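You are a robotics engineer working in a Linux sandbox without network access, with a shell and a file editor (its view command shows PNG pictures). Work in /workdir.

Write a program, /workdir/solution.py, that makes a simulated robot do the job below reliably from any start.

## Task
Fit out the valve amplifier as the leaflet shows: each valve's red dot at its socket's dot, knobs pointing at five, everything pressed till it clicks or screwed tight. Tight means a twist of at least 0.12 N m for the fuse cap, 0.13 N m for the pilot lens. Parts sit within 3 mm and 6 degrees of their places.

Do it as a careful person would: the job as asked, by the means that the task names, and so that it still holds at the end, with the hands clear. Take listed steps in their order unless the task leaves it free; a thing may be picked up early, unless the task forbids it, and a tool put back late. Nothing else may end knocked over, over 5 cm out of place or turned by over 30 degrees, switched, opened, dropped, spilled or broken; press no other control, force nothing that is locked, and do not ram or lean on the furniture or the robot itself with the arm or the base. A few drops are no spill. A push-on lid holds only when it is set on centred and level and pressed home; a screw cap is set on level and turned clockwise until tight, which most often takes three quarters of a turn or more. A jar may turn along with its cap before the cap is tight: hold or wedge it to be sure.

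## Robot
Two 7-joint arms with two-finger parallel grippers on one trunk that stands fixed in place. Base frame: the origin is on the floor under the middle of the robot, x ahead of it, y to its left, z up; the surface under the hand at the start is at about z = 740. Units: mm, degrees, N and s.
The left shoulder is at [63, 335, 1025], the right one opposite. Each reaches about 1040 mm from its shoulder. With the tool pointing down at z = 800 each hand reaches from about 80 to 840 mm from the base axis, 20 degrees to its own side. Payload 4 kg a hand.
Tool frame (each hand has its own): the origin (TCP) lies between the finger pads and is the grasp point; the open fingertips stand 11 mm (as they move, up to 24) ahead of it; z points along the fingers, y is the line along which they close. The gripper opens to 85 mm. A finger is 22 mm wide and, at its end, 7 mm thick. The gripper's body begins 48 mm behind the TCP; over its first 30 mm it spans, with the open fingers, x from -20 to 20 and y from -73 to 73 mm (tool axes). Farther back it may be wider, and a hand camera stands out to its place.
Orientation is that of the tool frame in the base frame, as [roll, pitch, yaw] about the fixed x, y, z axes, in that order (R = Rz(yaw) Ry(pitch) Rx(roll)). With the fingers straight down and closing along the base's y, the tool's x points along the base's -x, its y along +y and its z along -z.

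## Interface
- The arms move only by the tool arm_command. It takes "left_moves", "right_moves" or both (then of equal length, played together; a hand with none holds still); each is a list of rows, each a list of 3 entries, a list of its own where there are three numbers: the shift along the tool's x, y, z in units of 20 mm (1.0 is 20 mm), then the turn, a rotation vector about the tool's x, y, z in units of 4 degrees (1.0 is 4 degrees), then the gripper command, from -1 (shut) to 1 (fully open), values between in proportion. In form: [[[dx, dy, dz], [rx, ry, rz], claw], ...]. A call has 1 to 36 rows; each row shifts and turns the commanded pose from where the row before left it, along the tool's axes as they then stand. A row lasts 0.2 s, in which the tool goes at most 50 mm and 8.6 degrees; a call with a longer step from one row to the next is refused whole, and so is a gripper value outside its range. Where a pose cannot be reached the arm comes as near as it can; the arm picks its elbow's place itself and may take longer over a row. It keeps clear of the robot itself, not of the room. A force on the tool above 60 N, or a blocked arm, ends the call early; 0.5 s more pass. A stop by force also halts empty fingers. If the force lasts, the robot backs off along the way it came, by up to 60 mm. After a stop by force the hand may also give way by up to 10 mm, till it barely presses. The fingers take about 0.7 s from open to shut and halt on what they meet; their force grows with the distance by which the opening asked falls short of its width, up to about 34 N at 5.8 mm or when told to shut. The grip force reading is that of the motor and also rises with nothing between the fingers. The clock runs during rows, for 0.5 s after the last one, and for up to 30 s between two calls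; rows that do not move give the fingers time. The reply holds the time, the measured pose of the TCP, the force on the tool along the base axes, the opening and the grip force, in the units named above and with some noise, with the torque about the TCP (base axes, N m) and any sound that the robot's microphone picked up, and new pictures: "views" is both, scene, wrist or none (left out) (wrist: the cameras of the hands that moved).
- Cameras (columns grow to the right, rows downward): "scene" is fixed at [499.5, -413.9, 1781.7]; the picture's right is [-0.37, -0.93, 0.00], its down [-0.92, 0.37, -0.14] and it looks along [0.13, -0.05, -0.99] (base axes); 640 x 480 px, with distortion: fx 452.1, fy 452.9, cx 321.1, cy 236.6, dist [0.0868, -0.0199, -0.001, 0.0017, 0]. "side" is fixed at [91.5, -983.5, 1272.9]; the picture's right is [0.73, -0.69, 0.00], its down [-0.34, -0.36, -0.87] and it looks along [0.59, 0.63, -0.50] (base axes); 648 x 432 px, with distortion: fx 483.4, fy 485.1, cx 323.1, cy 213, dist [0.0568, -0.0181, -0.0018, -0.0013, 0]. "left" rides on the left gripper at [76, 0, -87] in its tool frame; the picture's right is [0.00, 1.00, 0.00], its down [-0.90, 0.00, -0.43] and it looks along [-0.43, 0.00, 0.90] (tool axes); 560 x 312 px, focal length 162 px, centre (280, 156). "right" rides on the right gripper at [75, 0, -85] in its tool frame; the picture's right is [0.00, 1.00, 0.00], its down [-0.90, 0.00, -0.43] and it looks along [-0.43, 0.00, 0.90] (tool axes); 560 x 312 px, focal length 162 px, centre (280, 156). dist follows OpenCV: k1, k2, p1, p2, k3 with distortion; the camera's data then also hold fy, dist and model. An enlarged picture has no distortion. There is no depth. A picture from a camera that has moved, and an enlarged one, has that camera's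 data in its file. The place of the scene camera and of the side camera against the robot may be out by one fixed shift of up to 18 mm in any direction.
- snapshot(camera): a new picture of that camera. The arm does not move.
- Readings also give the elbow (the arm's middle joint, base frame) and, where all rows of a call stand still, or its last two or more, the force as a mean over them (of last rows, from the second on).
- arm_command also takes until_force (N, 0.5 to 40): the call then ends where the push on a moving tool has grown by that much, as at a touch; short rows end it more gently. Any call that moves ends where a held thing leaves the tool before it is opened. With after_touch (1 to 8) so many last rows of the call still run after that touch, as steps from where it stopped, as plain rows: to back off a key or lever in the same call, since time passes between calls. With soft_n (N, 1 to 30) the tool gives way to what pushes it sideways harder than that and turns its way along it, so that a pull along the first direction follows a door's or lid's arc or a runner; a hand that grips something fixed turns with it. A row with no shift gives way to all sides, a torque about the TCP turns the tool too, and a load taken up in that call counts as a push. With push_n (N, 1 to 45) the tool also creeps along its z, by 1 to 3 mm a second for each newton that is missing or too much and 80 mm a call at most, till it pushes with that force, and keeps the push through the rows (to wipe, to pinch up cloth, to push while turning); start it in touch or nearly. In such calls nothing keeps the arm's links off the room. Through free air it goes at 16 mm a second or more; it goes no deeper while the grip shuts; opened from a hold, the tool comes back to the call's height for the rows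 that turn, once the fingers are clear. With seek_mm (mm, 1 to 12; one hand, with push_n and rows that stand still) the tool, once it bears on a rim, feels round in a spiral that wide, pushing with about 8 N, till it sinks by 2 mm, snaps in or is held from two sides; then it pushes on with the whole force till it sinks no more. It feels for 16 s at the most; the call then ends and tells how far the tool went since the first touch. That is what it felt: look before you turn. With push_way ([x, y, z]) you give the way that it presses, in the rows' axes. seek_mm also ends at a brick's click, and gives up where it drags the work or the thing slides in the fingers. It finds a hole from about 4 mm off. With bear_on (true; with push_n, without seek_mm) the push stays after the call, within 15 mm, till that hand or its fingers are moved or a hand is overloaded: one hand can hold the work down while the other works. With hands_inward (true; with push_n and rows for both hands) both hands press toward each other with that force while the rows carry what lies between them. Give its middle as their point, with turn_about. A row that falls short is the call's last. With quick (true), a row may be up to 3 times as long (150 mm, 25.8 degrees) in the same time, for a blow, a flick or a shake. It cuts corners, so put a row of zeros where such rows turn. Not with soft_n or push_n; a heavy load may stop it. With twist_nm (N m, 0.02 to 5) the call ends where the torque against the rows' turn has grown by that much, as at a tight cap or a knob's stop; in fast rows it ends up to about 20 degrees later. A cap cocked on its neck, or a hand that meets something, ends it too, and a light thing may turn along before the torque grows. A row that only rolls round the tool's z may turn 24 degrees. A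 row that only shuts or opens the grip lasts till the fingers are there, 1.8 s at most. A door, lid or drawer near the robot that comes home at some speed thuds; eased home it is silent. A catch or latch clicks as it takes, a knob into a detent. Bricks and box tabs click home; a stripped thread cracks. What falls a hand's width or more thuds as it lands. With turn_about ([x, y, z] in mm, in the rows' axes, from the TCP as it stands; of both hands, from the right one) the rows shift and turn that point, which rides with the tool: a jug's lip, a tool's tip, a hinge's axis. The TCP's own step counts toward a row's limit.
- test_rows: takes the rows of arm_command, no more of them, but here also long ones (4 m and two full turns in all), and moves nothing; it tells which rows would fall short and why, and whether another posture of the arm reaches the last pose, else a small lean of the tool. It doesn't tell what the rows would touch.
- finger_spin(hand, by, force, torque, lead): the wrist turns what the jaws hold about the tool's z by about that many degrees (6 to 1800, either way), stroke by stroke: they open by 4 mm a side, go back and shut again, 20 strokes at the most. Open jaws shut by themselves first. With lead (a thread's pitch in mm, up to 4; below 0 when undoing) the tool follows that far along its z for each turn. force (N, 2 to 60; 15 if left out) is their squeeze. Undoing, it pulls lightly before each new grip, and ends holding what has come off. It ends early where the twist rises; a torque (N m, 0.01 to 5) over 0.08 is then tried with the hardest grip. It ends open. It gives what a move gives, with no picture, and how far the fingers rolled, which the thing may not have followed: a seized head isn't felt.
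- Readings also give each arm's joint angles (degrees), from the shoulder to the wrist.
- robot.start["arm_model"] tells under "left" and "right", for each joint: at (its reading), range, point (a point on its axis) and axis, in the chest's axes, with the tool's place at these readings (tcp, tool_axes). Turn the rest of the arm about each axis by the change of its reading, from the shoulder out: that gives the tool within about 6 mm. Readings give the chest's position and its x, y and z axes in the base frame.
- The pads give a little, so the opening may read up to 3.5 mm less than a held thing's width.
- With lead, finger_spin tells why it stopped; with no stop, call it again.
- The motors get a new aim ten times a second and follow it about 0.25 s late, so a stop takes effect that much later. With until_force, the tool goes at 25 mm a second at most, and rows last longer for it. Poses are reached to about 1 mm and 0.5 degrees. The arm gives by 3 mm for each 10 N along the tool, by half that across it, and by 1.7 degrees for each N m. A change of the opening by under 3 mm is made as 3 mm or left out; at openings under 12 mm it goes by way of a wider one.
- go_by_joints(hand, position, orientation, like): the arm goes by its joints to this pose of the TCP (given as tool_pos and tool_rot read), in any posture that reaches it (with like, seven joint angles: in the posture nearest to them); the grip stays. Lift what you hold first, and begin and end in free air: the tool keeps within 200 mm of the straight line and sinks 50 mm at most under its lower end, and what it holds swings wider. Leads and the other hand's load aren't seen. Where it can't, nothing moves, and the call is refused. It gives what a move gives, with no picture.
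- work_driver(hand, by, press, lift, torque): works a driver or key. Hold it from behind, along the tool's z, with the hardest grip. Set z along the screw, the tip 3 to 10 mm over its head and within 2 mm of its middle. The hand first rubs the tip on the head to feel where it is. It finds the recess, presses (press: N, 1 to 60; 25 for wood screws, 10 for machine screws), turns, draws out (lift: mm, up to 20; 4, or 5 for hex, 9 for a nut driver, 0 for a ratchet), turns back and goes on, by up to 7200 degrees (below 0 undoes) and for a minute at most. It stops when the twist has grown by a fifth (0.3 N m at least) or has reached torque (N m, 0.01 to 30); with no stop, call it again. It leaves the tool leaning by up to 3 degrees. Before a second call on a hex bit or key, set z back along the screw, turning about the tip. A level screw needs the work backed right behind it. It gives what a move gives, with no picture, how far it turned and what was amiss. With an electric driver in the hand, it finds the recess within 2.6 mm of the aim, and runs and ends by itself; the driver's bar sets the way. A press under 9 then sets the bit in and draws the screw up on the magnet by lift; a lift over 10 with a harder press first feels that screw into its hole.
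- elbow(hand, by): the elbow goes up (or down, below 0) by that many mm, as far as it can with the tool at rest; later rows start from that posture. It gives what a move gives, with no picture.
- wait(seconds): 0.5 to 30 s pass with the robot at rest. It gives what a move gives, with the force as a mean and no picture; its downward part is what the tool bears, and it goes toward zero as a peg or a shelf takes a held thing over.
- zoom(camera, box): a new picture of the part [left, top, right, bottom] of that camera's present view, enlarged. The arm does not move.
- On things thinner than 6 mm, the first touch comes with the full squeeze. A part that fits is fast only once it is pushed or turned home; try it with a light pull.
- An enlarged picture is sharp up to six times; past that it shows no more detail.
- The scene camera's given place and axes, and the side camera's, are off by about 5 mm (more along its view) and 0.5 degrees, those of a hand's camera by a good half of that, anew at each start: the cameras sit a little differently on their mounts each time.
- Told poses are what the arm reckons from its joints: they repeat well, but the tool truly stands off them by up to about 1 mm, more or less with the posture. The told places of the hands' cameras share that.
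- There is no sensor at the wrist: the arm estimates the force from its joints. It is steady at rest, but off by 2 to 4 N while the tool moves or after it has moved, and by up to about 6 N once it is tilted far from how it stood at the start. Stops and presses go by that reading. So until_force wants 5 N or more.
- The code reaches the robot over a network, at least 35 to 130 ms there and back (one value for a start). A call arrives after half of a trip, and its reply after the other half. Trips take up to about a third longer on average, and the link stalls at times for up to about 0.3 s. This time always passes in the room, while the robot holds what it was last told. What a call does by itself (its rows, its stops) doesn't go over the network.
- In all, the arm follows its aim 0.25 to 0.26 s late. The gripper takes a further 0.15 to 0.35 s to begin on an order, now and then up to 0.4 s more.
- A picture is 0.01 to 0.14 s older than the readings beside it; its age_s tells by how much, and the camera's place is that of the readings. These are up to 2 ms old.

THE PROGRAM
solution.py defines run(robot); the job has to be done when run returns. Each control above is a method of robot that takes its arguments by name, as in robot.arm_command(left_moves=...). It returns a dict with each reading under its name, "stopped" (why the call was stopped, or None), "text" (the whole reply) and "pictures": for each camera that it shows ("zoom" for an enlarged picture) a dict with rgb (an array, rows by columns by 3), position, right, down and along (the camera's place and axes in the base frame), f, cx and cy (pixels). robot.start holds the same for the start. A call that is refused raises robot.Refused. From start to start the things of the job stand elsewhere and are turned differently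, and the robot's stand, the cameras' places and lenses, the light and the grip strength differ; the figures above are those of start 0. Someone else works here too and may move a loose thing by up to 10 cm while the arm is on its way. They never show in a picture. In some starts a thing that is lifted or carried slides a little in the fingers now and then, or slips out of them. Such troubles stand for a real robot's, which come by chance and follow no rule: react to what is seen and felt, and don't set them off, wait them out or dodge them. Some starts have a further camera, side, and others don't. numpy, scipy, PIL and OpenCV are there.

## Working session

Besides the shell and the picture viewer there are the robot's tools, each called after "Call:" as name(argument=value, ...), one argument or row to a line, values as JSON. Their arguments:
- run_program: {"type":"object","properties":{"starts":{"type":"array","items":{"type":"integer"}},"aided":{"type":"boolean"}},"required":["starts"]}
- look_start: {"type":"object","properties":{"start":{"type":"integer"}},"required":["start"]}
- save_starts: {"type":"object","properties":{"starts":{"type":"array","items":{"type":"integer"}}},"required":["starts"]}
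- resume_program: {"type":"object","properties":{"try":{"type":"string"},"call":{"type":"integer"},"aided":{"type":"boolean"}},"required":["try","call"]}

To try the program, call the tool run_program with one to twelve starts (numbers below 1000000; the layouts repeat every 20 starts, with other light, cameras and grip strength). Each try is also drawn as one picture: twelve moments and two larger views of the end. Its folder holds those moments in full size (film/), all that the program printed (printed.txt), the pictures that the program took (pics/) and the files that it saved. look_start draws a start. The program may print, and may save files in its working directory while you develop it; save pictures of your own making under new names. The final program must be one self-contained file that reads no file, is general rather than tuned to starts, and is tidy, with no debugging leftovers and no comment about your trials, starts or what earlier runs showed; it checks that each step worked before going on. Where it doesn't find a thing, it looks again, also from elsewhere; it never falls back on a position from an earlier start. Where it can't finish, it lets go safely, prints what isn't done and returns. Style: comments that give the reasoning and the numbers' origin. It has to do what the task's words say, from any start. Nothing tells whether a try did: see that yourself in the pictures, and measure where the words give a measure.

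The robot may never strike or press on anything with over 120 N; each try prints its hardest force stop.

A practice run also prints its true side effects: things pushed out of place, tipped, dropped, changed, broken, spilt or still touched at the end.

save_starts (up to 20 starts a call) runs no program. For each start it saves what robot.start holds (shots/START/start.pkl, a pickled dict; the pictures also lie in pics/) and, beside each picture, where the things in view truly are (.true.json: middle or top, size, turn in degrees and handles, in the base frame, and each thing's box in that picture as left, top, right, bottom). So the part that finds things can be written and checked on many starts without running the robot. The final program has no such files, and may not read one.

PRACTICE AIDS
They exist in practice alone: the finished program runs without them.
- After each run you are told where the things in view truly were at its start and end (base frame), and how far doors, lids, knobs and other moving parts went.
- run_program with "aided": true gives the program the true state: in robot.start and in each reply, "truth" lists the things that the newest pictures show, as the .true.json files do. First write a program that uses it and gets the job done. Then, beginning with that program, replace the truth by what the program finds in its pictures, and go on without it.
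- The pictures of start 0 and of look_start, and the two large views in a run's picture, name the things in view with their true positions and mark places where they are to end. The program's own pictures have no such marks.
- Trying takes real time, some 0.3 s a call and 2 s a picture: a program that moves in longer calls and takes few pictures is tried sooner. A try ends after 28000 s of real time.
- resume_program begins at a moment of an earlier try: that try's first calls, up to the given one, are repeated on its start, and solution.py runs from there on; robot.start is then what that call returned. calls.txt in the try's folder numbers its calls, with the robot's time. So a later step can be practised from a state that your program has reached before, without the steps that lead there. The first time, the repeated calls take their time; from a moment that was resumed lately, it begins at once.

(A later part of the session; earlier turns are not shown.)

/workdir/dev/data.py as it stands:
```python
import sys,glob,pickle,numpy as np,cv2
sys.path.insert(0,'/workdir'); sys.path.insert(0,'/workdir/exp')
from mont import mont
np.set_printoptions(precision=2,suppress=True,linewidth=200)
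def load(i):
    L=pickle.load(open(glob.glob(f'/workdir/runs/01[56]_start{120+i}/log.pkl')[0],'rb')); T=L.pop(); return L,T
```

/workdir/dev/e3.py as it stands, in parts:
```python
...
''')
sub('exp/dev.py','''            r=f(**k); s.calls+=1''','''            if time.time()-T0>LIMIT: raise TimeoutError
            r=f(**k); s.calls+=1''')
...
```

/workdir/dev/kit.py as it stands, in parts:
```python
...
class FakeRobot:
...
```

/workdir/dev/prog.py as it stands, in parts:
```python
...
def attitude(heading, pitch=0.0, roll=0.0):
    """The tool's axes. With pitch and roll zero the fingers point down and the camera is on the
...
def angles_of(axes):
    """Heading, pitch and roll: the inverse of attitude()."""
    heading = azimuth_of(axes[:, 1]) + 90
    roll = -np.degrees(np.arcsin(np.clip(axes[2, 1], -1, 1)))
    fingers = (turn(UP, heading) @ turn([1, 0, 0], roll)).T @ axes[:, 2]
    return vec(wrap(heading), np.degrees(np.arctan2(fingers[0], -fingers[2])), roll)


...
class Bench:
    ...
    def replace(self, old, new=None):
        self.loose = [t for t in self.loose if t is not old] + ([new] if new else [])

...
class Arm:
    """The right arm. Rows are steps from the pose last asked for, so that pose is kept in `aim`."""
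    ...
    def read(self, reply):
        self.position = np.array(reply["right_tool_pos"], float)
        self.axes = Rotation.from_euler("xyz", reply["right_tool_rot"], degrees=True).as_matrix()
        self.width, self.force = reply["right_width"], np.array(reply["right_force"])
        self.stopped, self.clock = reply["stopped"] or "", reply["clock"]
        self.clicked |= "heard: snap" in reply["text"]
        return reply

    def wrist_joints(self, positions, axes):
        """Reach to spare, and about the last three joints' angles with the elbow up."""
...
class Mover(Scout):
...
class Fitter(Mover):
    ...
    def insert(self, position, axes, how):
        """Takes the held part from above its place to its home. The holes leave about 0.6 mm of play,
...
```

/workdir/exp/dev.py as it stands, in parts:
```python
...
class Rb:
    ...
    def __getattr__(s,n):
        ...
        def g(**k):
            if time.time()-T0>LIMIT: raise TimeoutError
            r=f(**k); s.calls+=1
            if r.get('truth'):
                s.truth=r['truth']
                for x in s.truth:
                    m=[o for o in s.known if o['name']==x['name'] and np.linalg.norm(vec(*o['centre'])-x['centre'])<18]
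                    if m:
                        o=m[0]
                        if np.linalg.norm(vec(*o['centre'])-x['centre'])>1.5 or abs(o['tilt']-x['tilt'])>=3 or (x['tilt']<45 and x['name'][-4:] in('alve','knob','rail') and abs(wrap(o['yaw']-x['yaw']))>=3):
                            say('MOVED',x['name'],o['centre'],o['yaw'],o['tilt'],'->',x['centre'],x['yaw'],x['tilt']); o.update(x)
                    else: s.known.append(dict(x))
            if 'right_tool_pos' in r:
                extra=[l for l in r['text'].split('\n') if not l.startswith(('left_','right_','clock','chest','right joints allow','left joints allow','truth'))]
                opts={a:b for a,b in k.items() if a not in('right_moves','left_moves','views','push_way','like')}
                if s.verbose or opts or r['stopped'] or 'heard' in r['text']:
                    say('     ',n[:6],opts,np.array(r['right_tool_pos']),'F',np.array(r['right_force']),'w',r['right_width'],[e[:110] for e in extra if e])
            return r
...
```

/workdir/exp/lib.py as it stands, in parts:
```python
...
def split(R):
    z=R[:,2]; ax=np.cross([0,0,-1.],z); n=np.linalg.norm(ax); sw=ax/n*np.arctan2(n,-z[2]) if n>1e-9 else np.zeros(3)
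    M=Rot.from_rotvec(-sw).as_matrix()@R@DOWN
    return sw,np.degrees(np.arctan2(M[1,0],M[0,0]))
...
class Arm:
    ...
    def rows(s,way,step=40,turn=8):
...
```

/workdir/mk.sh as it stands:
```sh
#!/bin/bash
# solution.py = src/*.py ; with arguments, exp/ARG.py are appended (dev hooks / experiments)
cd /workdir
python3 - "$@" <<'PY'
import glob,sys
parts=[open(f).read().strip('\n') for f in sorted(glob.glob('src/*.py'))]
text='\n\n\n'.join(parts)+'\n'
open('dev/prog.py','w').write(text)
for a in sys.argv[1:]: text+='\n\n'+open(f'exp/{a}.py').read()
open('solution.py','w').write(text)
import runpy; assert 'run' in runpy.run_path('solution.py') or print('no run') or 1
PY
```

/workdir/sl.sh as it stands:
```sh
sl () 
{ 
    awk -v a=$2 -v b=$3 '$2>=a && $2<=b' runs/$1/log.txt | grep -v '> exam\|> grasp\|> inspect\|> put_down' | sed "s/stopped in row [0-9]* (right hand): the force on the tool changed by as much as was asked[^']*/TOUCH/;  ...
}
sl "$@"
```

Call:
run_program(
  starts=[220,221,222,223],
)

```text
start 220: the program ran to its end; ended at 1496 s after 629 calls; force stops 0; side effects: none; picture: runs/048_start220/film.png
truly, at the start (base frame, mm): pilot bulb middle [451.0, -705.0, 752.0], turned -8.0 degrees; guard rail middle [805.0, -179.0, 814.0], turned 0.0 degrees; guard rail middle [853.0, -179.0, 814.0], turned 0.0 degrees; rectifier valve middle [717.0, -192.0, 791.0], turned -65.0 degrees; power valve middle [657.0, -192.0, 798.0], turned -130.0 degrees; power valve middle [488.0, -140.0, 756.0], turned 52.0 degrees; preamp valve middle [717.0, -248.0, 782.0], turned -120.0 degrees; shield can middle [535.0, -373.0, 754.0], turned -19.0 degrees; preamp valve middle [657.0, -248.0, 782.0], turned -45.0 degrees; shield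 can middle [504.0, -288.0, 754.0], turned 133.0 degrees; preamp valve middle [522.0, -233.0, 750.0], turned 163.0 degrees; shield can middle [559.0, -447.0, 754.0], turned 109.0 degrees; pointer knob middle [519.0, -527.0, 750.0], turned 77.0 degrees; pointer knob middle [586.0, -546.0, 750.0], turned 45.0 degrees; pointer knob middle [466.0, -533.0, 750.0], turned -35.0 degrees; fuse cap middle [522.0, -744.0, 750.0], turned 67.0 degrees
truly, at the end (base frame, mm): pilot bulb middle [679.0, -390.0, 806.0], turned 39.0 degrees; guard rail middle [741.0, -657.0, 844.0], turned -90.0 degrees; guard rail middle [741.0, -323.0, 844.0], turned -90.0 degrees; rectifier valve middle [795.0, -443.0, 838.0], turned -90.0 degrees; power valve middle [795.0, -545.0, 845.0], turned -85.0 degrees; power valve middle [795.0, -494.0, 845.0], turned -90.0 degrees; preamp valve middle [734.0, -522.0, 823.0], turned -89.0 degrees; shield can middle [734.0, -470.0, 826.0], turned -90.0 degrees; preamp valve middle [734.0, -470.0, 823.0], turned -90.0 degrees; shield can middle [734.0, -522.0, 826.0], turned 95.0 degrees; preamp valve middle [734.0, -574.0, 823.0], turned -90.0 degrees; shield can middle [734.0, -574.0, 826.0], turned 62.0 degrees; pointer knob middle [677.0, -525.0, 808.0], turned -90.0 degrees; pointer knob middle [677.0, -590.0, 808.0], turned -90.0 degrees; pointer knob middle [677.0, -460.0, 808.0], turned -89.0 degrees; fuse cap middle [728.0, -390.0, 807.0], turned 112.0 degrees

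start 221: the program ran to its end; ended at 1498 s after 649 calls; force stops 0; side effects: none; picture: runs/048_start221/film.png
truly, at the start (base frame, mm): glass fuse middle [605.0, -702.0, 760.0], turned -100.0 degrees; pilot bulb middle [651.0, -696.0, 752.0], turned -67.0 degrees; guard rail middle [774.0, -175.0, 814.0], turned -16.0 degrees; guard rail middle [820.0, -188.0, 814.0], turned -16.0 degrees; rectifier valve middle [638.0, -114.0, 756.0], turned 64.0 degrees; power valve middle [610.0, -180.0, 798.0], turned -133.0 degrees; power valve middle [552.0, -131.0, 756.0], turned -87.0 degrees; preamp valve middle [709.0, -248.0, 750.0], turned -176.0 degrees; shield can middle [494.0, -375.0, 754.0], turned 112.0 degrees; preamp valve middle [608.0, -236.0, 782.0], turned -48.0 degrees; shield can middle [579.0, -353.0, 754.0], turned -51.0 degrees; preamp valve middle [495.0, -206.0, 750.0], turned 176.0 degrees; shield can middle [475.0, -612.0, 754.0], turned 8.0 degrees; pointer knob middle [569.0, -486.0, 750.0], turned -54.0 degrees; pointer knob middle [512.0, -532.0, 750.0], turned 108.0 degrees; pointer knob middle [599.0, -549.0, 750.0], turned 174.0 degrees
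truly, at the end (base frame, mm): glass fuse middle [728.0, -390.0, 798.0], turned -70.0 degrees; pilot bulb middle [678.0, -390.0, 806.0], turned 22.0 degrees; guard rail middle [741.0, -657.0, 844.0], turned -90.0 degrees; guard rail middle [740.0, -323.0, 844.0], turned -90.0 degrees; rectifier valve middle [795.0, -443.0, 838.0], turned -90.0 degrees; power valve middle [795.0, -545.0, 845.0], turned -89.0 degrees; power valve middle [795.0, -494.0, 845.0], turned -89.0 degrees; preamp valve middle [734.0, -574.0, 823.0], turned -90.0 degrees; shield can middle [734.0, -470.0, 826.0], turned -77.0 degrees; preamp valve middle [734.0, -470.0, 823.0], turned -90.0 degrees; shield can middle [734.0, -522.0, 826.0], turned 46.0 degrees; preamp valve middle [734.0, -522.0, 823.0], turned -90.0 degrees; shield can middle [734.0, -574.0, 826.0], turned -64.0 degrees; pointer knob middle [677.0, -460.0, 808.0], turned -90.0 degrees; pointer knob middle [677.0, -590.0, 808.0], turned -90.0 degrees; pointer knob middle [677.0, -525.0, 808.0], turned -90.0 degrees

start 222: the program ran to its end; ended at 1592 s after 680 calls; force stops 0; side effects: none; picture: runs/048_start222/film.png
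truly, at the start (base frame, mm): glass fuse middle [576.0, -702.0, 760.0], turned -81.0 degrees; pilot bulb middle [474.0, -681.0, 752.0], turned -28.0 degrees; guard rail middle [713.0, -211.0, 814.0], turned 5.0 degrees; guard rail middle [761.0, -206.0, 814.0], turned 5.0 degrees; rectifier valve middle [624.0, -153.0, 756.0], turned -86.0 degrees; power valve middle [562.0, -117.0, 756.0], turned -85.0 degrees; power valve middle [451.0, -189.0, 756.0], turned 147.0 degrees; preamp valve middle [592.0, -294.0, 750.0], turned 89.0 degrees; shield can middle [587.0, -435.0, 754.0], turned 130.0 degrees; preamp valve middle [562.0, -247.0, 782.0], turned -58.0 degrees; shield can middle [443.0, -420.0, 754.0], turned -44.0 degrees; preamp valve middle [484.0, -283.0, 750.0], turned -116.0 degrees; shield can middle [592.0, -508.0, 754.0], turned -20.0 degrees; pointer knob middle [492.0, -587.0, 750.0], turned -13.0 degrees; pointer knob middle [572.0, -609.0, 750.0], turned 114.0 degrees; pointer knob middle [415.0, -580.0, 750.0], turned -160.0 degrees
truly, at the end (base frame, mm): glass fuse middle [728.0, -390.0, 798.0], turned -51.0 degrees; pilot bulb middle [678.0, -390.0, 806.0], turned 16.0 degrees; guard rail middle [741.0, -657.0, 844.0], turned -90.0 degrees; guard rail middle [740.0, -323.0, 844.0], turned -90.0 degrees; rectifier valve middle [795.0, -443.0, 838.0], turned -90.0 degrees; power valve middle [795.0, -545.0, 845.0], turned -90.0 degrees; power valve middle [795.0, -494.0, 845.0], turned -89.0 degrees; preamp valve middle [734.0, -574.0, 823.0], turned -90.0 degrees; shield can middle [734.0, -522.0, 826.0], turned 61.0 degrees; preamp valve middle [734.0, -470.0, 823.0], turned -91.0 degrees; shield can middle [734.0, -470.0, 826.0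], turned -71.0 degrees; preamp valve middle [734.0, -522.0, 823.0], turned -91.0 degrees; shield can middle [734.0, -574.0, 826.0], turned -15.0 degrees; pointer knob middle [677.0, -525.0, 808.0], turned -89.0 degrees; pointer knob middle [677.0, -590.0, 808.0], turned -90.0 degrees; pointer knob middle [677.0, -460.0, 808.0], turned -90.0 degrees

start 223: the program ran to its end; ended at 1902 s after 773 calls; force stops 0; side effects: none; picture: runs/048_start223/film.png
truly, at the start (base frame, mm): glass fuse middle [626.0, -714.0, 760.0], turned -99.0 degrees; pilot bulb middle [565.0, -598.0, 752.0], turned 113.0 degrees; guard rail middle [794.0, -208.0, 814.0], turned 11.0 degrees; guard rail middle [841.0, -199.0, 814.0], turned 11.0 degrees; rectifier valve middle [661.0, -129.0, 756.0], turned -119.0 degrees; power valve middle [646.0, -193.0, 798.0], turned -129.0 degrees; power valve middle [474.0, -172.0, 756.0], turned -108.0 degrees; preamp valve middle [707.0, -248.0, 782.0], turned -119.0 degrees; shield can middle [607.0, -539.0, 754.0], turned -96.0 degrees; preamp valve middle [647.0, -249.0, 782.0], turned -44.0 degrees; shield can middle [549.0, -498.0, 754.0], turned -160.0 degrees; preamp valve middle [508.0, -273.0, 750.0], turned -37.0 degrees; shield can middle [564.0, -406.0, 754.0], turned 7.0 degrees; pointer knob middle [483.0, -480.0, 750.0], turned -73.0 degrees; pointer knob middle [608.0, -637.0, 750.0], turned -166.0 degrees; pointer knob middle [493.0, -715.0, 750.0], turned 80.0 degrees
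truly, at the end (base frame, mm): glass fuse middle [728.0, -390.0, 798.0], turned -70.0 degrees; pilot bulb middle [678.0, -391.0, 806.0], turned 142.0 degrees; guard rail middle [740.0, -657.0, 844.0], turned 90.0 degrees; guard rail middle [740.0, -323.0, 844.0], turned 90.0 degrees; rectifier valve middle [795.0, -443.0, 838.0], turned -90.0 degrees; power valve middle [795.0, -545.0, 845.0], turned -89.0 degrees; power valve middle [795.0, -494.0, 845.0], turned -91.0 degrees; preamp valve middle [734.0, -522.0, 823.0], turned -89.0 degrees; shield can middle [734.0, -574.0, 826.0], turned -107.0 degrees; preamp valve middle [734.0, -470.0, 823.0], turned -91.0 degrees; shield can middle [734.0, -522.0, 826.0], turned -119.0 degrees; preamp valve middle [734.0, -574.0, 823.0], turned -90.0 degrees; shield can middle [734.0, -470.0, 826.0], turned 41.0 degrees; pointer knob middle [677.0, -460.0, 808.0], turned -88.0 degrees; pointer knob middle [677.0, -590.0, 808.0], turned -91.0 degrees; pointer knob middle [677.0, -525.0, 808.0], turned -90.0 degrees
```

```bash
cd /workdir; W=330 ./sl.sh 047_start213 108 135 | grep -v exam; W=200 ./sl.sh 047_start217 135 160
```

```text
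113 STOCK missing {}
113 > fit_part rectifier [793.9 -443.8 838.1] yaw-180.0
113 > make_room (rectifier [688.6 -111.3 756.4] L86 s1.24 [T [-0.6 3.3 -0.4] y-174.0 t94]) (inf, <bound method trace.<locals>.mk.<locals>.g of <<run_path>.Fitter object at 0x7f642bdb4ad0>>, rectifier [688.6 -111.3 756.4] L86 s1.24 [T [-0.6 3.3 -0.4] y-174.0 t94], ([-11. 0. 34.6], A[0. 45. 0.], 33.00, 0.00))
113 < make_room (<bound method trace.<locals>.mk.<locals>.g of <<run_path>.Fitter object at 0x7f642bdb4ad0>>, power [657.3 -95.5 756.8] L83 s1.15 [T [-0.3 2.5 -0.8] y174.0 t91], ([-20. 11.5 79.8], A[-30. 90. 0.], 33.00, 40.00))
113 > restage power [657.3 -95.5 756.8] L83 s1.15 [T [-0.3 2.5 -0.8] y174.0 t91] ([-20. 11.5 79.8], A[-30. 90. 0.], 33.00, 40.00)
118 {until_force: 8} [649.7 -63.8 776.4] F [2.1 -2.2 2.1] w 39.9 []
121 {} [474.5 -630.2 879.7] F [1.9 1.2 -0.7] w 30.0 [the right upper arm leant on something, up to 73 N, hardest press of base, trunk or arm so far: 63 N, stops so far: 1, stopped in row 8 (right hand): the arm was blocked (upper arm on something outside); the commanded pose is now]
121 ! put_down stopped in row 8 (right hand): the arm was blocked (upper arm on something outside); the commanded pose is now the measured one
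121 ! restage stopped in row 8 (right hand): the arm was blocked (upper arm on something outside); the commanded pose is now the measured one
121 > recover stopped in row 8 (right hand): the arm was blocked (upper arm on something outside); the commanded pose is now the measured one
122 {} [465. -651.1 878.5] F [2.7 -0.3 -1.7] w 30.0 [the right upper arm leant on something, up to 63 N, hardest press of base, trunk or arm so far: 63 N, stops so far: 2, stopped in row 5 (right hand): the arm was blocked (upper arm on something outside); the commanded pose is now]
122 ! put_down stopped in row 5 (right hand): the arm was blocked (upper arm on something outside); the commanded pose is now the measured one
123 MOVED pointer knob [544.0, -546.0, 750.0] 146.0 0 -> [544.0, -543.0, 750.0] 142.0 0
123 > look_again (power [480.7 -640. 845.7] yaw68.5)
135 STOCK missing {}
135 > restage rectifier [688.6 -111.3 756.4] L86 s1.24 [T [-0.6 2.3 -0.4] y-175.0 t94] ([-15.3 0. 49.9], A[0. 80. 0.], 33.00, 53.00)
136 < examine power [421. -264.7 756.5] L93 s1.15 [T [1. 0.7 -0.5] y7.0 t92]
141 {until_force: 8} [420.1 -252.3 769.9] F [0.6 -0.1 -1.3] w 52.9 []
146 INHAND power A [-149.9 61.9 -0.3] w 31.6 [(([-0.3, -0.8, 1.1]), 53.0, 0)] yaw -150
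147 {until_force: 5} [432.4 -563.6 801.5] F [0.4 -0.2 -0.5] w 31.6 [TOUCH]
148 MOVED power [420.0, -571.0, 790.0] 53.0 0 -> [431.0, -557.0, 788.0] 61.0 21
149 MOVED pilot bulb [469.0, -665.0, 752.0] -127.0 0 -> [469.0, -681.0, 745.0] -152.0 88
154 ! put_down the power did not stay where it was put
154 ! restage the power did not stay where it was put
154 > recover the power did not stay where it was put
154 > look_again (power [419.4 -570.4 789.5] yaw-150.0)
```

```bash
cd /workdir && grep -h '> put_down' runs/03[89]*/log.txt runs/04[027]*/log.txt | wc -l; grep '! put_down' runs/03[89]*/log.txt runs/04[0127]*/log.txt | grep -v 'left the tool' | cut -c1-130 | sed 's/runs.//; s/.log.txt//'| head -20; cat > solution.py <<'E'
def run(robot):
    s=robot.start
    print(' | '.join(l.replace('right_','') for l in s['text'].split('\n') if not l.startswith(('left','chest','truth'))))
    robot.snapshot(camera='scene')
E
sed -n '114,123p' runs/047_start213/calls.txt
```

```text
187
038_start165: 622 579 ! put_down the guard rail did not stay where it was put
039_start168: 308 301 ! put_down the power valve did not stay where it was put
039_start168: 343 334 ! put_down the power valve did not stay where it was put
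041_start196:1254 1116 ! put_down the knob did not come down on the bench
041_start196:1328 1163 ! put_down the knob did not come down on the bench
042_start212: 174 138 ! put_down the rectifier valve did not stay where it was put
047_start213: 116 121 ! put_down stopped in row 8 (right hand): the arm was blocked (upper arm on something outside);
047_start213: 117 122 ! put_down stopped in row 5 (right hand): the arm was blocked (upper arm on something outside);
047_start217: 142 154 ! put_down the power valve did not stay where it was put
114 219.8 s arm_command
115 225.6 s arm_command
116 226.8 s arm_command
117 227.0 s zoom
118 230.2 s arm_command
119 231.4 s arm_command
120 240.2 s arm_command
121 243.2 s arm_command
122 245.6 s arm_command
123 246.8 s arm_command
```

Call:
resume_program(
  try="047_start213",
  call=121,
)

```text
start 213: the program ran to its end; ended at 243 s after 1 calls; force stops 0; side effects: va power1 is still touched; picture: runs/049_start213/film.png
truly, at the start (base frame, mm): pilot bulb middle [475.0, -761.0, 752.0], turned 37.0 degrees; guard rail middle [792.0, -222.0, 814.0], turned 0.0 degrees; guard rail middle [840.0, -222.0, 814.0], turned 0.0 degrees; rectifier valve middle [688.0, -108.0, 756.0], turned -174.0 degrees; power valve middle [657.0, -93.0, 756.0], turned 174.0 degrees; power valve middle [539.0, -112.0, 756.0], turned -142.0 degrees; preamp valve middle [749.0, -243.0, 750.0], turned -12.0 degrees; shield can middle [457.0, -182.0, 754.0], turned -81.0 degrees; preamp valve middle [645.0, -245.0, 782.0], turned -45.0 degrees; shield can middle [470.0, -403.0, 754.0], turned -169.0 degrees; preamp valve middle [521.0, -258.0, 750.0], turned 152.0 degrees; shield can middle [574.0, -315.0, 754.0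], turned -60.0 degrees; pointer knob middle [579.0, -382.0, 750.0], turned 66.0 degrees; pointer knob middle [544.0, -546.0, 750.0], turned 146.0 degrees; pointer knob middle [473.0, -541.0, 750.0], turned -44.0 degrees; fuse cap middle [555.0, -429.0, 750.0], turned -16.0 degrees
truly, at the end (base frame, mm): pilot bulb middle [475.0, -761.0, 752.0], turned 37.0 degrees; guard rail middle [792.0, -222.0, 814.0], turned 0.0 degrees; guard rail middle [840.0, -222.0, 814.0], turned 0.0 degrees; rectifier valve middle [688.0, -109.0, 756.0], turned -175.0 degrees; power valve middle [492.0, -620.0, 847.0], turned 176.0 degrees; power valve middle [539.0, -112.0, 756.0], turned -142.0 degrees; preamp valve middle [749.0, -243.0, 750.0], turned -12.0 degrees; shield can middle [457.0, -182.0, 754.0], turned -81.0 degrees; preamp valve middle [645.0, -245.0, 782.0], turned -45.0 degrees; shield can middle [470.0, -403.0, 754.0], turned -169.0 degrees; preamp valve middle [521.0, -258.0, 750.0], turned 152.0 degrees; shield can middle [574.0, -315.0, 754.0], turned -60.0 degrees; pointer knob middle [579.0, -382.0, 750.0], turned 66.0 degrees; pointer knob middle [544.0, -546.0, 750.0], turned 146.0 degrees; pointer knob middle [473.0, -541.0, 750.0], turned -44.0 degrees; fuse cap middle [555.0, -429.0, 750.0], turned -16.0 degrees
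clock: 243.2 | tool_pos: [474.6, -630.2, 879.5] | tool_rot: [171.7, -78.6, 43.6] | force: [1.9, 1.2, -0.7] | wrist_torque: [-0.14, 0.18, -0.29] | width: 30.0 | finger_force: 32.0 | joint angles: [-107.0, 108.9, -97.0, 91.7, 37.8, 55.8, 74.8] | elbow: [-69.0, -709.1, 893.9] | right joints allow a turn about the tool's z of: [330.0, -110.0] | the right upper arm leant on something, up to 73 N | hardest press of base, trunk or arm so far: 63 N | stops so far: 1 | stopped in row 8 (right hand): the arm was blocked (upper arm on something outside); the commanded pose is now the measured one
```

```bash
cd /workdir && ls runs/049_start213/pics runs/049_start213/film | head -20; python3 - <<'E'
import cv2,glob,numpy as np
im=cv2.imread('/workdir/runs/049_start213/film.png'); print(im.shape)
f=cv2.imread(sorted(glob.glob('/workdir/runs/049_start213/film/*'))[-1]); print(f.shape)
h=im.shape[0]
cv2.imwrite('/workdir/v/a.png',cv2.resize(im[int(h*.55):],None,fx=.7,fy=.7,interpolation=cv2.INTER_AREA))
E
```

```text
runs/049_start213/film:
00_0s.png
01_24s.png
02_36s.png
03_58s.png
04_68s.png
05_106s.png
06_120s.png
07_143s.png
08_166s.png
09_199s.png
10_226s.png
11_243s.png

runs/049_start213/pics:
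149_scene.json
149_scene.png
(1000, 1280, 3)
(400, 640, 3)
```

View /workdir/v/a.png

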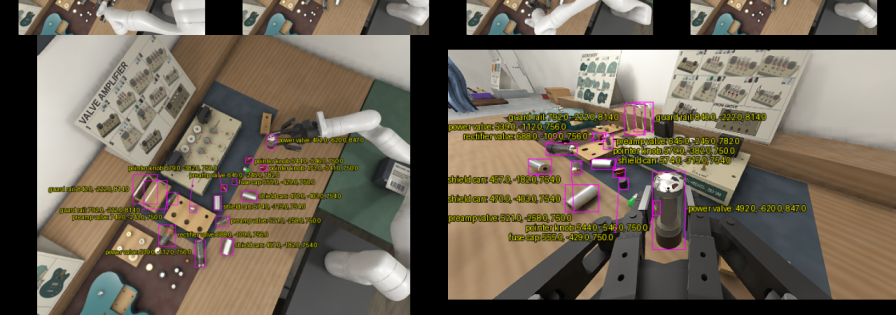

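```bash
cd /workdir && python3 - <<'E'
import cv2,glob,numpy as np
a=cv2.imread('/workdir/runs/049_start213/pics/149_scene.png'); b=cv2.imread('/workdir/runs/049_start213/film/11_243s.png')
cv2.imwrite('/workdir/v/a.png',np.hstack([cv2.resize(a,(533,400)),b]))
E
```

```text
(no output)
```

View /workdir/v/a.png

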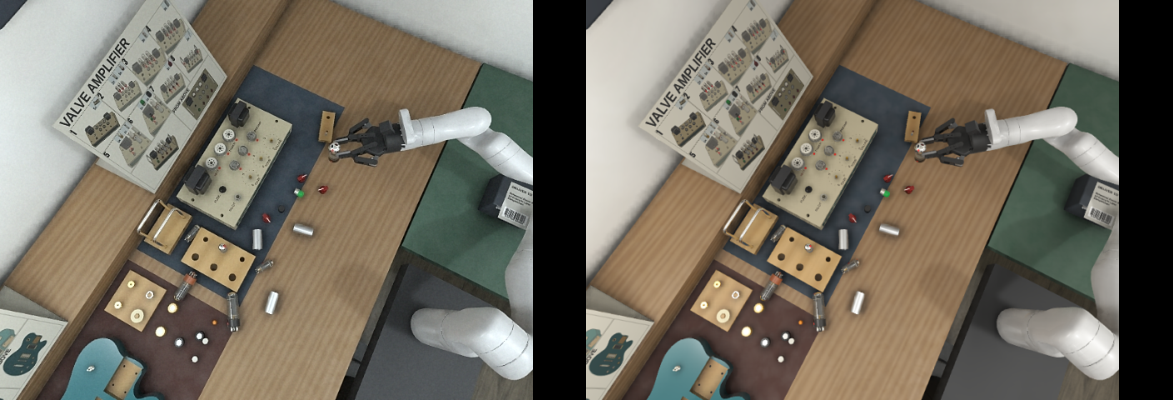

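```bash
cd /workdir && python3 - <<'E'
s=open('exp/dev.py').read()
s=s.replace("""            if 'right_tool_pos' in r:
""","""            if 'right_tool_pos' in r:
                print(s.calls,n,*r['right_tool_pos'],*angles_of(Rotation.from_euler('xyz',r['right_tool_rot'],degrees=True).as_matrix()).round(1),*r['right_elbow'],*r['right_joint angles'],file=open('elbow.txt','a'))
""")
open('exp/dev.py','w').write(s)
E
cat > exp/e50.py <<'E'
_send=Arm.send
def send(s,rows,**o):
    for i in range(0,len(rows),5):
        _send(s,rows[i:i+5],**o)
        if s.stopped: break
Arm.send=send
_rs=Mover.restage
def restage(s,*a):
    try: _rs(s,*a)
    except Trouble: pass
    raise KeyError
Mover.restage=restage
E
echo "047_start213 113" > dev/resume.txt; ./mk.sh dev job e50
```

```text
(no output)
```

Call:
resume_program(
  try="047_start213",
  call=113,
)

```text
start 213: the program ran to its end; ended at 255 s after 23 calls; force stops 0; side effects: va power1 is still touched; parcel label feed is still touched; picture: runs/050_start213/film.png
truly, at the start (base frame, mm): pilot bulb middle [475.0, -761.0, 752.0], turned 37.0 degrees; guard rail middle [792.0, -222.0, 814.0], turned 0.0 degrees; guard rail middle [840.0, -222.0, 814.0], turned 0.0 degrees; rectifier valve middle [688.0, -108.0, 756.0], turned -174.0 degrees; power valve middle [657.0, -93.0, 756.0], turned 174.0 degrees; power valve middle [539.0, -112.0, 756.0], turned -142.0 degrees; preamp valve middle [749.0, -243.0, 750.0], turned -12.0 degrees; shield can middle [457.0, -182.0, 754.0], turned -81.0 degrees; preamp valve middle [645.0, -245.0, 782.0], turned -45.0 degrees; shield can middle [470.0, -403.0, 754.0], turned -169.0 degrees; preamp valve middle [521.0, -258.0, 750.0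], turned 152.0 degrees; shield can middle [574.0, -315.0, 754.0], turned -60.0 degrees; pointer knob middle [579.0, -382.0, 750.0], turned 66.0 degrees; pointer knob middle [544.0, -546.0, 750.0], turned 146.0 degrees; pointer knob middle [473.0, -541.0, 750.0], turned -44.0 degrees; fuse cap middle [555.0, -429.0, 750.0], turned -16.0 degrees
truly, at the end (base frame, mm): pilot bulb middle [475.0, -761.0, 752.0], turned 37.0 degrees; guard rail middle [792.0, -222.0, 814.0], turned 0.0 degrees; guard rail middle [840.0, -222.0, 814.0], turned 0.0 degrees; rectifier valve middle [688.0, -109.0, 756.0], turned -175.0 degrees; power valve middle [492.0, -621.0, 847.0], turned 175.0 degrees; power valve middle [539.0, -112.0, 756.0], turned -142.0 degrees; preamp valve middle [749.0, -243.0, 750.0], turned -12.0 degrees; shield can middle [457.0, -182.0, 754.0], turned -81.0 degrees; preamp valve middle [645.0, -245.0, 782.0], turned -45.0 degrees; shield can middle [470.0, -403.0, 754.0], turned -169.0 degrees; preamp valve middle [521.0, -258.0, 750.0], turned 152.0 degrees; shield can middle [574.0, -315.0, 754.0], turned -60.0 degrees; pointer knob middle [579.0, -382.0, 750.0], turned 66.0 degrees; pointer knob middle [544.0, -546.0, 750.0], turned 146.0 degrees; pointer knob middle [473.0, -541.0, 750.0], turned -44.0 degrees; fuse cap middle [555.0, -429.0, 750.0], turned -16.0 degrees
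CRASH
```

```bash
cd /workdir && python3 - <<'E'
import sys; sys.path.insert(0,'dev')
from kit import *
A=Arm(FakeRobot(13))
for l in open('/workdir/runs/050_start213/elbow.txt'):
    w=l.split(); x=np.array(w[2:],float)
    print(w[0],x[:3].round(),x[3:6].round(),'E',x[6:9].round(),'q',x[9:].round(),'model',np.round(A.wrist_joints(x[:3],attitude(*x[3:6]))[1:]))
E
```

```text
114 [ 492. -708.  864.] [ 0. 15. -0.] E [ 125. -657. 1282.] q [-77.  53. -58.  87.  44.  52.  13.] model [-16.  44.  58.]
115 [ 514. -597.  858.] [14. 12. -5.] E [ 172. -616. 1312.] q [-67.  48. -56.  98.  50.  48.   7.] model [-9. 35. 56.]
116 [ 544. -455.  848.] [ 33.   8. -12.] E [ 249. -545. 1334.] q [-47.  44. -53. 106.  59.  44.  -3.] model [ 4. 27. 43.]
117 [ 574. -315.  838.] [ 51.   4. -18.] E [ 324. -459. 1326.] q [-25.  45. -51. 106.  69.  48. -12.] model [25. 25. 23.]
118 [ 603. -174.  828.] [ 69.   1. -25.] E [ 378. -360. 1299.] q [ -4.  50. -48. 100.  78.  53. -14.] model [40. 27. 10.]
119 [626. -61. 822.] [ 84.  -2. -30.] E [ 399. -279. 1269.] q [ 10.  55. -46.  91.  83.  56. -10.] model [47. 29.  8.]
120 [627. -62. 822.] [ 84.  -2. -30.] E [ 399. -280. 1269.] q [ 10.  55. -46.  91.  83.  56. -10.] model [47. 29.  8.]
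121 [626. -61. 817.] [ 84.  -2. -30.] E [ 400. -278. 1267.] q [ 10.  56. -46.  91.  83.  56. -10.] model [48. 29.  7.]
123 [638. -63. 797.] [ 84.  -2. -30.] E [ 412. -277. 1250.] q [ 10.  58. -45.  90.  86.  55. -11.] model [50. 28.  6.]
124 [650. -64. 776.] [ 84.  -2. -30.] E [ 420. -273. 1234.] q [ 10.  61. -44.  88.  87.  54. -11.] model [52. 27.  5.]
125 [650. -64. 777.] [ 84.  -2. -30.] E [ 420. -273. 1235.] q [ 10.  61. -44.  88.  87.  54. -11.] model [52. 27.  5.]
126 [650. -64. 777.] [ 84.  -2. -30.] E [ 420. -273. 1235.] q [ 10.  61. -44.  88.  87.  54. -11.] model [52. 27.  5.]
127 [ 630. -123.  826.] [ 69.  -1. -26.] E [ 398. -313. 1275.] q [  4.  54. -46.  90.  75.  59. -13.] model [37. 35.  9.]
128 [ 597. -221.  862.] [ 44.   2. -19.] E [ 363. -384. 1312.] q [ -9.  48. -50.  93.  62.  62. -20.] model [24. 41.  7.]
129 [ 563. -321.  909.] [ 20.   5. -11.] E [ 297. -451. 1351.] q [-25.  40. -53.  95.  49.  62. -24.] model [13. 47.  5.]
130 [ 530. -420.  957.] [-5.  8. -4.] E [ 213. -491. 1382.] q [-44.  33. -55.  96.  37.  61. -27.] model [ 4. 52.  1.]
131 [ 508. -486.  976.] [-17.  14.   0.] E [ 151. -495. 1401.] q [-59.  27. -56. 100.  31.  53. -24.] model [-1. 48.  4.]
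132 [ 501. -524.  945.] [-1. 33.  0.] E [  80. -535. 1392.] q [-82.  30. -64. 119.  39.  20.  -7.] model [-50.  24.  77.]
133 [ 493. -563.  915.] [14. 52. -0.] E [ -19. -679. 1247.] q [-101.   59.  -74.  122.   54.   10.   17.] model [-88.  48. 147.]
134 [ 492. -570.  910.] [17. 56. -0.] E [ -45. -705. 1185.] q [-104.   68.  -78.  120.   56.   15.   24.] model [-87.  54. 151.]
135 [ 484. -607.  879.] [33. 75.  0.] E [ -72. -712.  907.] q [-107.  107.  -96.   99.   45.   49.   64.] model [-74.  80. 158.]
136 [ 474. -632.  880.] [36. 79. -2.] E [ -65. -705.  881.] q [-106.  111. -100.   91.   41.   58.   73.] model [-71.  87. 157.]
```

```bash
cd /workdir && cat > exp/e50.py <<'E'
_send=Arm.send
def send(s,rows,**o):
    if len(rows)>12: 
        c=s.clock; s.read(s.robot.elbow(hand='right',by=300)); print('elbow',round(s.clock-c,1),s.stopped)
    for i in range(0,len(rows),5):
        _send(s,rows[i:i+5],**o)
        if s.stopped: break
Arm.send=send
_rs=Mover.restage
def restage(s,*a):
    try: _rs(s,*a)
    except Trouble: pass
    raise KeyError
Mover.restage=restage
E
./mk.sh dev job e50; cat > dev/t52.py <<'E'
from kit import *
A=Arm(FakeRobot(13))
for l in open(glob.glob(f'/workdir/runs/{sys.argv[1]}*/elbow.txt')[0]):
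    w=l.split(); x=np.array(w[2:],float)
    if int(sys.argv[2])<=int(w[0])<=int(sys.argv[3]): print(w[0],w[1][:3],x[:3].round(),x[3:6].round(),'E',x[6:9].round(),'q',x[9:].round(),'model',np.round(A.wrist_joints(x[:3],attitude(*x[3:6]))[1:]))
E
```

```text
(no output)
```

Call:
resume_program(
  try="047_start213",
  call=113,
)

```text
start 213: the program ran to its end; ended at 285 s after 46 calls; force stops 0; side effects: none; picture: runs/051_start213/film.png
truly, at the start (base frame, mm): pilot bulb middle [475.0, -761.0, 752.0], turned 37.0 degrees; guard rail middle [792.0, -222.0, 814.0], turned 0.0 degrees; guard rail middle [840.0, -222.0, 814.0], turned 0.0 degrees; rectifier valve middle [688.0, -108.0, 756.0], turned -174.0 degrees; power valve middle [657.0, -93.0, 756.0], turned 174.0 degrees; power valve middle [539.0, -112.0, 756.0], turned -142.0 degrees; preamp valve middle [749.0, -243.0, 750.0], turned -12.0 degrees; shield can middle [457.0, -182.0, 754.0], turned -81.0 degrees; preamp valve middle [645.0, -245.0, 782.0], turned -45.0 degrees; shield can middle [470.0, -403.0, 754.0], turned -169.0 degrees; preamp valve middle [521.0, -258.0, 750.0], turned 152.0 degrees; shield can middle [574.0, -315.0, 754.0], turned -60.0 degrees; pointer knob middle [579.0, -382.0, 750.0], turned 66.0 degrees; pointer knob middle [544.0, -546.0, 750.0], turned 146.0 degrees; pointer knob middle [473.0, -541.0, 750.0], turned -44.0 degrees; fuse cap middle [555.0, -429.0, 750.0], turned -16.0 degrees
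truly, at the end (base frame, mm): glass fuse middle [543.0, -708.0, 760.0], turned -72.0 degrees; pilot bulb middle [475.0, -761.0, 752.0], turned 37.0 degrees; guard rail middle [792.0, -222.0, 814.0], turned 0.0 degrees; guard rail middle [840.0, -222.0, 814.0], turned 0.0 degrees; rectifier valve middle [688.0, -109.0, 756.0], turned -175.0 degrees; power valve middle [496.0, -620.0, 790.0], turned -174.0 degrees; power valve middle [539.0, -112.0, 756.0], turned -142.0 degrees; preamp valve middle [749.0, -243.0, 750.0], turned -12.0 degrees; shield can middle [457.0, -182.0, 754.0], turned -81.0 degrees; preamp valve middle [645.0, -245.0, 782.0], turned -45.0 degrees; shield can middle [470.0, -403.0, 754.0], turned -169.0 degrees; preamp valve middle [521.0, -258.0, 750.0], turned 152.0 degrees; shield can middle [574.0, -315.0, 754.0], turned -60.0 degrees; pointer knob middle [579.0, -382.0, 750.0], turned 66.0 degrees; pointer knob middle [544.0, -546.0, 750.0], turned 146.0 degrees; pointer knob middle [473.0, -541.0, 750.0], turned -44.0 degrees
elbow 2.6 
elbow 2.3 
elbow 2.7 
elbow 1.2 
CRASH
```

```bash
cd /workdir/dev && python3 t52.py 051 0 160 | sed 's/  */ /g; s/\. / /g' | head -44
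```

```text
114 arm [ 491 -708 864.] [ 0 15 -0.] E [ 125 -657 1282.] q [-77 53 -58 87 44 52 13.] model [-16 44 58.]
115 elb [ 492 -708 864.] [ 0 15 -0.] E [ 207 -556 1348.] q [-56 40 -14 88 -2 42 47.] model [-16 44 58.]
116 arm [ 515 -596 858.] [15 12 -5.] E [ 231 -496 1372.] q [-43 35 -14 99 5 35 44.] model [-9 35 56.]
117 arm [ 544 -456 848.] [ 33 8 -12.] E [ 266 -408 1383.] q [-19 32 -9 108 15 28 33.] model [ 5 27 42.]
118 arm [ 573 -315 837.] [ 51 4 -18.] E [ 291 -309 1376.] q [ 7 33 -1 108 26 25 22.] model [25 25 23.]
119 arm [ 604 -174 828.] [ 69 1 -25.] E [ 298 -212 1351.] q [ 28 39 4 101 35 26 14.] model [40 27 10.]
120 arm [626 -62 822.] [ 84 -2 -30.] E [ 296 -147 1322.] q [39 45 5 92 40 28 14.] model [47 30 9.]
121 arm [626 -62 822.] [ 84 -2 -30.] E [ 296 -148 1322.] q [39 45 5 92 40 27 14.] model [47 30 9.]
122 arm [627 -62 818.] [ 84 -2 -30.] E [ 295 -143 1319.] q [40 46 6 93 41 26 12.] model [49 29 6.]
124 arm [638 -62 797.] [ 84 -2 -30.] E [ 308 -136 1304.] q [39 48 7 92 42 24 12.] model [51 27 5.]
125 arm [650 -64 777.] [ 84 -2 -30.] E [ 321 -130 1287.] q [38 51 8 90 42 23 12.] model [53 26 4.]
126 arm [650 -64 777.] [ 84 -2 -30.] E [ 321 -130 1288.] q [38 51 8 90 42 23 12.] model [53 26 4.]
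127 arm [650 -64 776.] [ 84 -2 -30.] E [ 321 -130 1287.] q [38 51 8 90 42 23 12.] model [53 26 3.]
128 elb [650 -64 776.] [ 84 -2 -30.] E [ 321 -130 1287.] q [38 51 8 90 42 23 12.] model [53 26 3.]
129 arm [ 630 -123 826.] [ 69 -0 -26.] E [ 311 -181 1328.] q [32 44 3 91 34 33 12.] model [37 34 9.]
130 arm [ 597 -222 862.] [ 44 2 -18.] E [ 296 -243 1362.] q [22 37 2 94 22 41 9.] model [24 42 8.]
131 arm [ 563 -321 909.] [ 20 5 -11.] E [ 261 -302 1393.] q [10 29 4 97 11 47 7.] model [13 48 5.]
132 arm [ 530 -420 957.] [-5 8 -4.] E [ 217 -344 1415.] q [-3 22 8 97 1 52 5.] model [ 5 53 1.]
133 arm [ 509 -487 975.] [-17 14 0.] E [ 183 -362 1426.] q [-12 17 10 101 -6 48 8.] model [-1 48 4.]
134 arm [ 501 -525 945.] [-1 33 0.] E [ 129 -433 1427.] q [-54 18 -23 119 -33 19 61.] model [-49 24 75.]
135 arm [ 493 -563 915.] [14 52 0.] E [ 8 -647 1297.] q [-98 51 -64 122 -30 7 98.] model [-88 48 146.]
136 arm [ 492 -570 909.] [17 56 -0.] E [ -10 -670 1262.] q [-100 56 -65 120 -27 10 102.] model [-86 54 151.]
137 arm [ 484 -607 879.] [33 75 0.] E [ -45 -730 1103.] q [-104 80 -63 99 -16 40 116.] model [-74 80 158.]
138 arm [ 477 -637 869.] [45 90 -0.] E [ -4 -746 1005.] q [-98 94 -63 75 -14 70 118.] model [-69 102 152.]
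139 arm [ 477 -637 869.] [45 90 0.] E [ -4 -746 1005.] q [-98 94 -63 75 -14 70 118.] model [-69 102 152.]
140 arm [ 477 -638 848.] [45 90 0.] E [ 1 -745 989.] q [-97 96 -62 73 -13 71 120.] model [-68 102 153.]
141 elb [ 477 -638 848.] [45 90 -0.] E [ 151 -731 1115.] q [-76 78 -13 74 -59 93 149.] model [-69 102 153.]
142 arm [ 477 -638 838.] [45 90 0.] E [ 151 -733 1107.] q [-76 79 -13 73 -59 93 150.] model [-68 101 153.]
143 arm [ 478 -638 829.] [45 90 0.] E [ 153 -734 1098.] q [-76 80 -13 72 -59 93 150.] model [-68 101 154.]
144 arm [ 478 -638 820.] [45 90 -0.] E [ 153 -735 1090.] q [-76 81 -13 71 -59 93 150.] model [-68 101 154.]
145 arm [ 477 -638 820.] [45 90 -0.] E [ 153 -735 1089.] q [-76 81 -13 71 -58 93 150.] model [-68 101 154.]
146 arm [ 477 -638 820.] [45 90 -0.] E [ 153 -735 1089.] q [-76 81 -13 71 -58 93 150.] model [-68 101 154.]
147 arm [ 478 -638 857.] [45 90 -0.] E [ 148 -730 1122.] q [-77 77 -14 75 -59 93 149.] model [-69 102 153.]
148 elb [ 478 -638 857.] [45 90 -0.] E [ 172 -722 1127.] q [-73 76 -7 75 -64 97 151.] model [-69 102 153.]
149 arm [ 469 -635 876.] [35 73 0.] E [ 165 -674 1244.] q [-72 59 -2 94 -67 81 153.] model [-68 82 153.]
150 arm [ 460 -629 896.] [23 53 -0.] E [ 172 -571 1351.] q [-64 39 4 110 -71 61 143.] model [-69 58 142.]
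151 arm [ 450 -625 915.] [10 32 0.] E [ 186 -462 1404.] q [-45 26 14 111 -54 45 107.] model [-48 40 101.]
152 arm [ 442 -621 927.] [ 0 15 -0.] E [ 216 -409 1408.] q [-25 24 27 104 -30 48 68.] model [-15 44 54.]
153 arm [ 442 -621 927.] [ 0 15 -0.] E [ 216 -409 1407.] q [-25 24 27 104 -30 48 68.] model [-15 43 54.]
155 arm [ 448 -576 924.] [15 2 0.] E [ 247 -388 1397.] q [-15 27 27 97 -17 58 64.] model [-2 56 50.]
156 arm [ 453 -530 920.] [ 30 -10 0.] E [ 277 -350 1385.] q [-4 31 28 94 -6 64 62.] model [ 9 64 48.]
157 arm [ 452 -531 920.] [ 30 -10 0.] E [ 277 -350 1385.] q [-4 31 28 94 -6 64 62.] model [ 9 64 48.]
158 arm [ 453 -531 918.] [ 30 -10 0.] E [ 277 -350 1385.] q [-4 31 28 94 -6 64 62.] model [ 9 64 48.]
```

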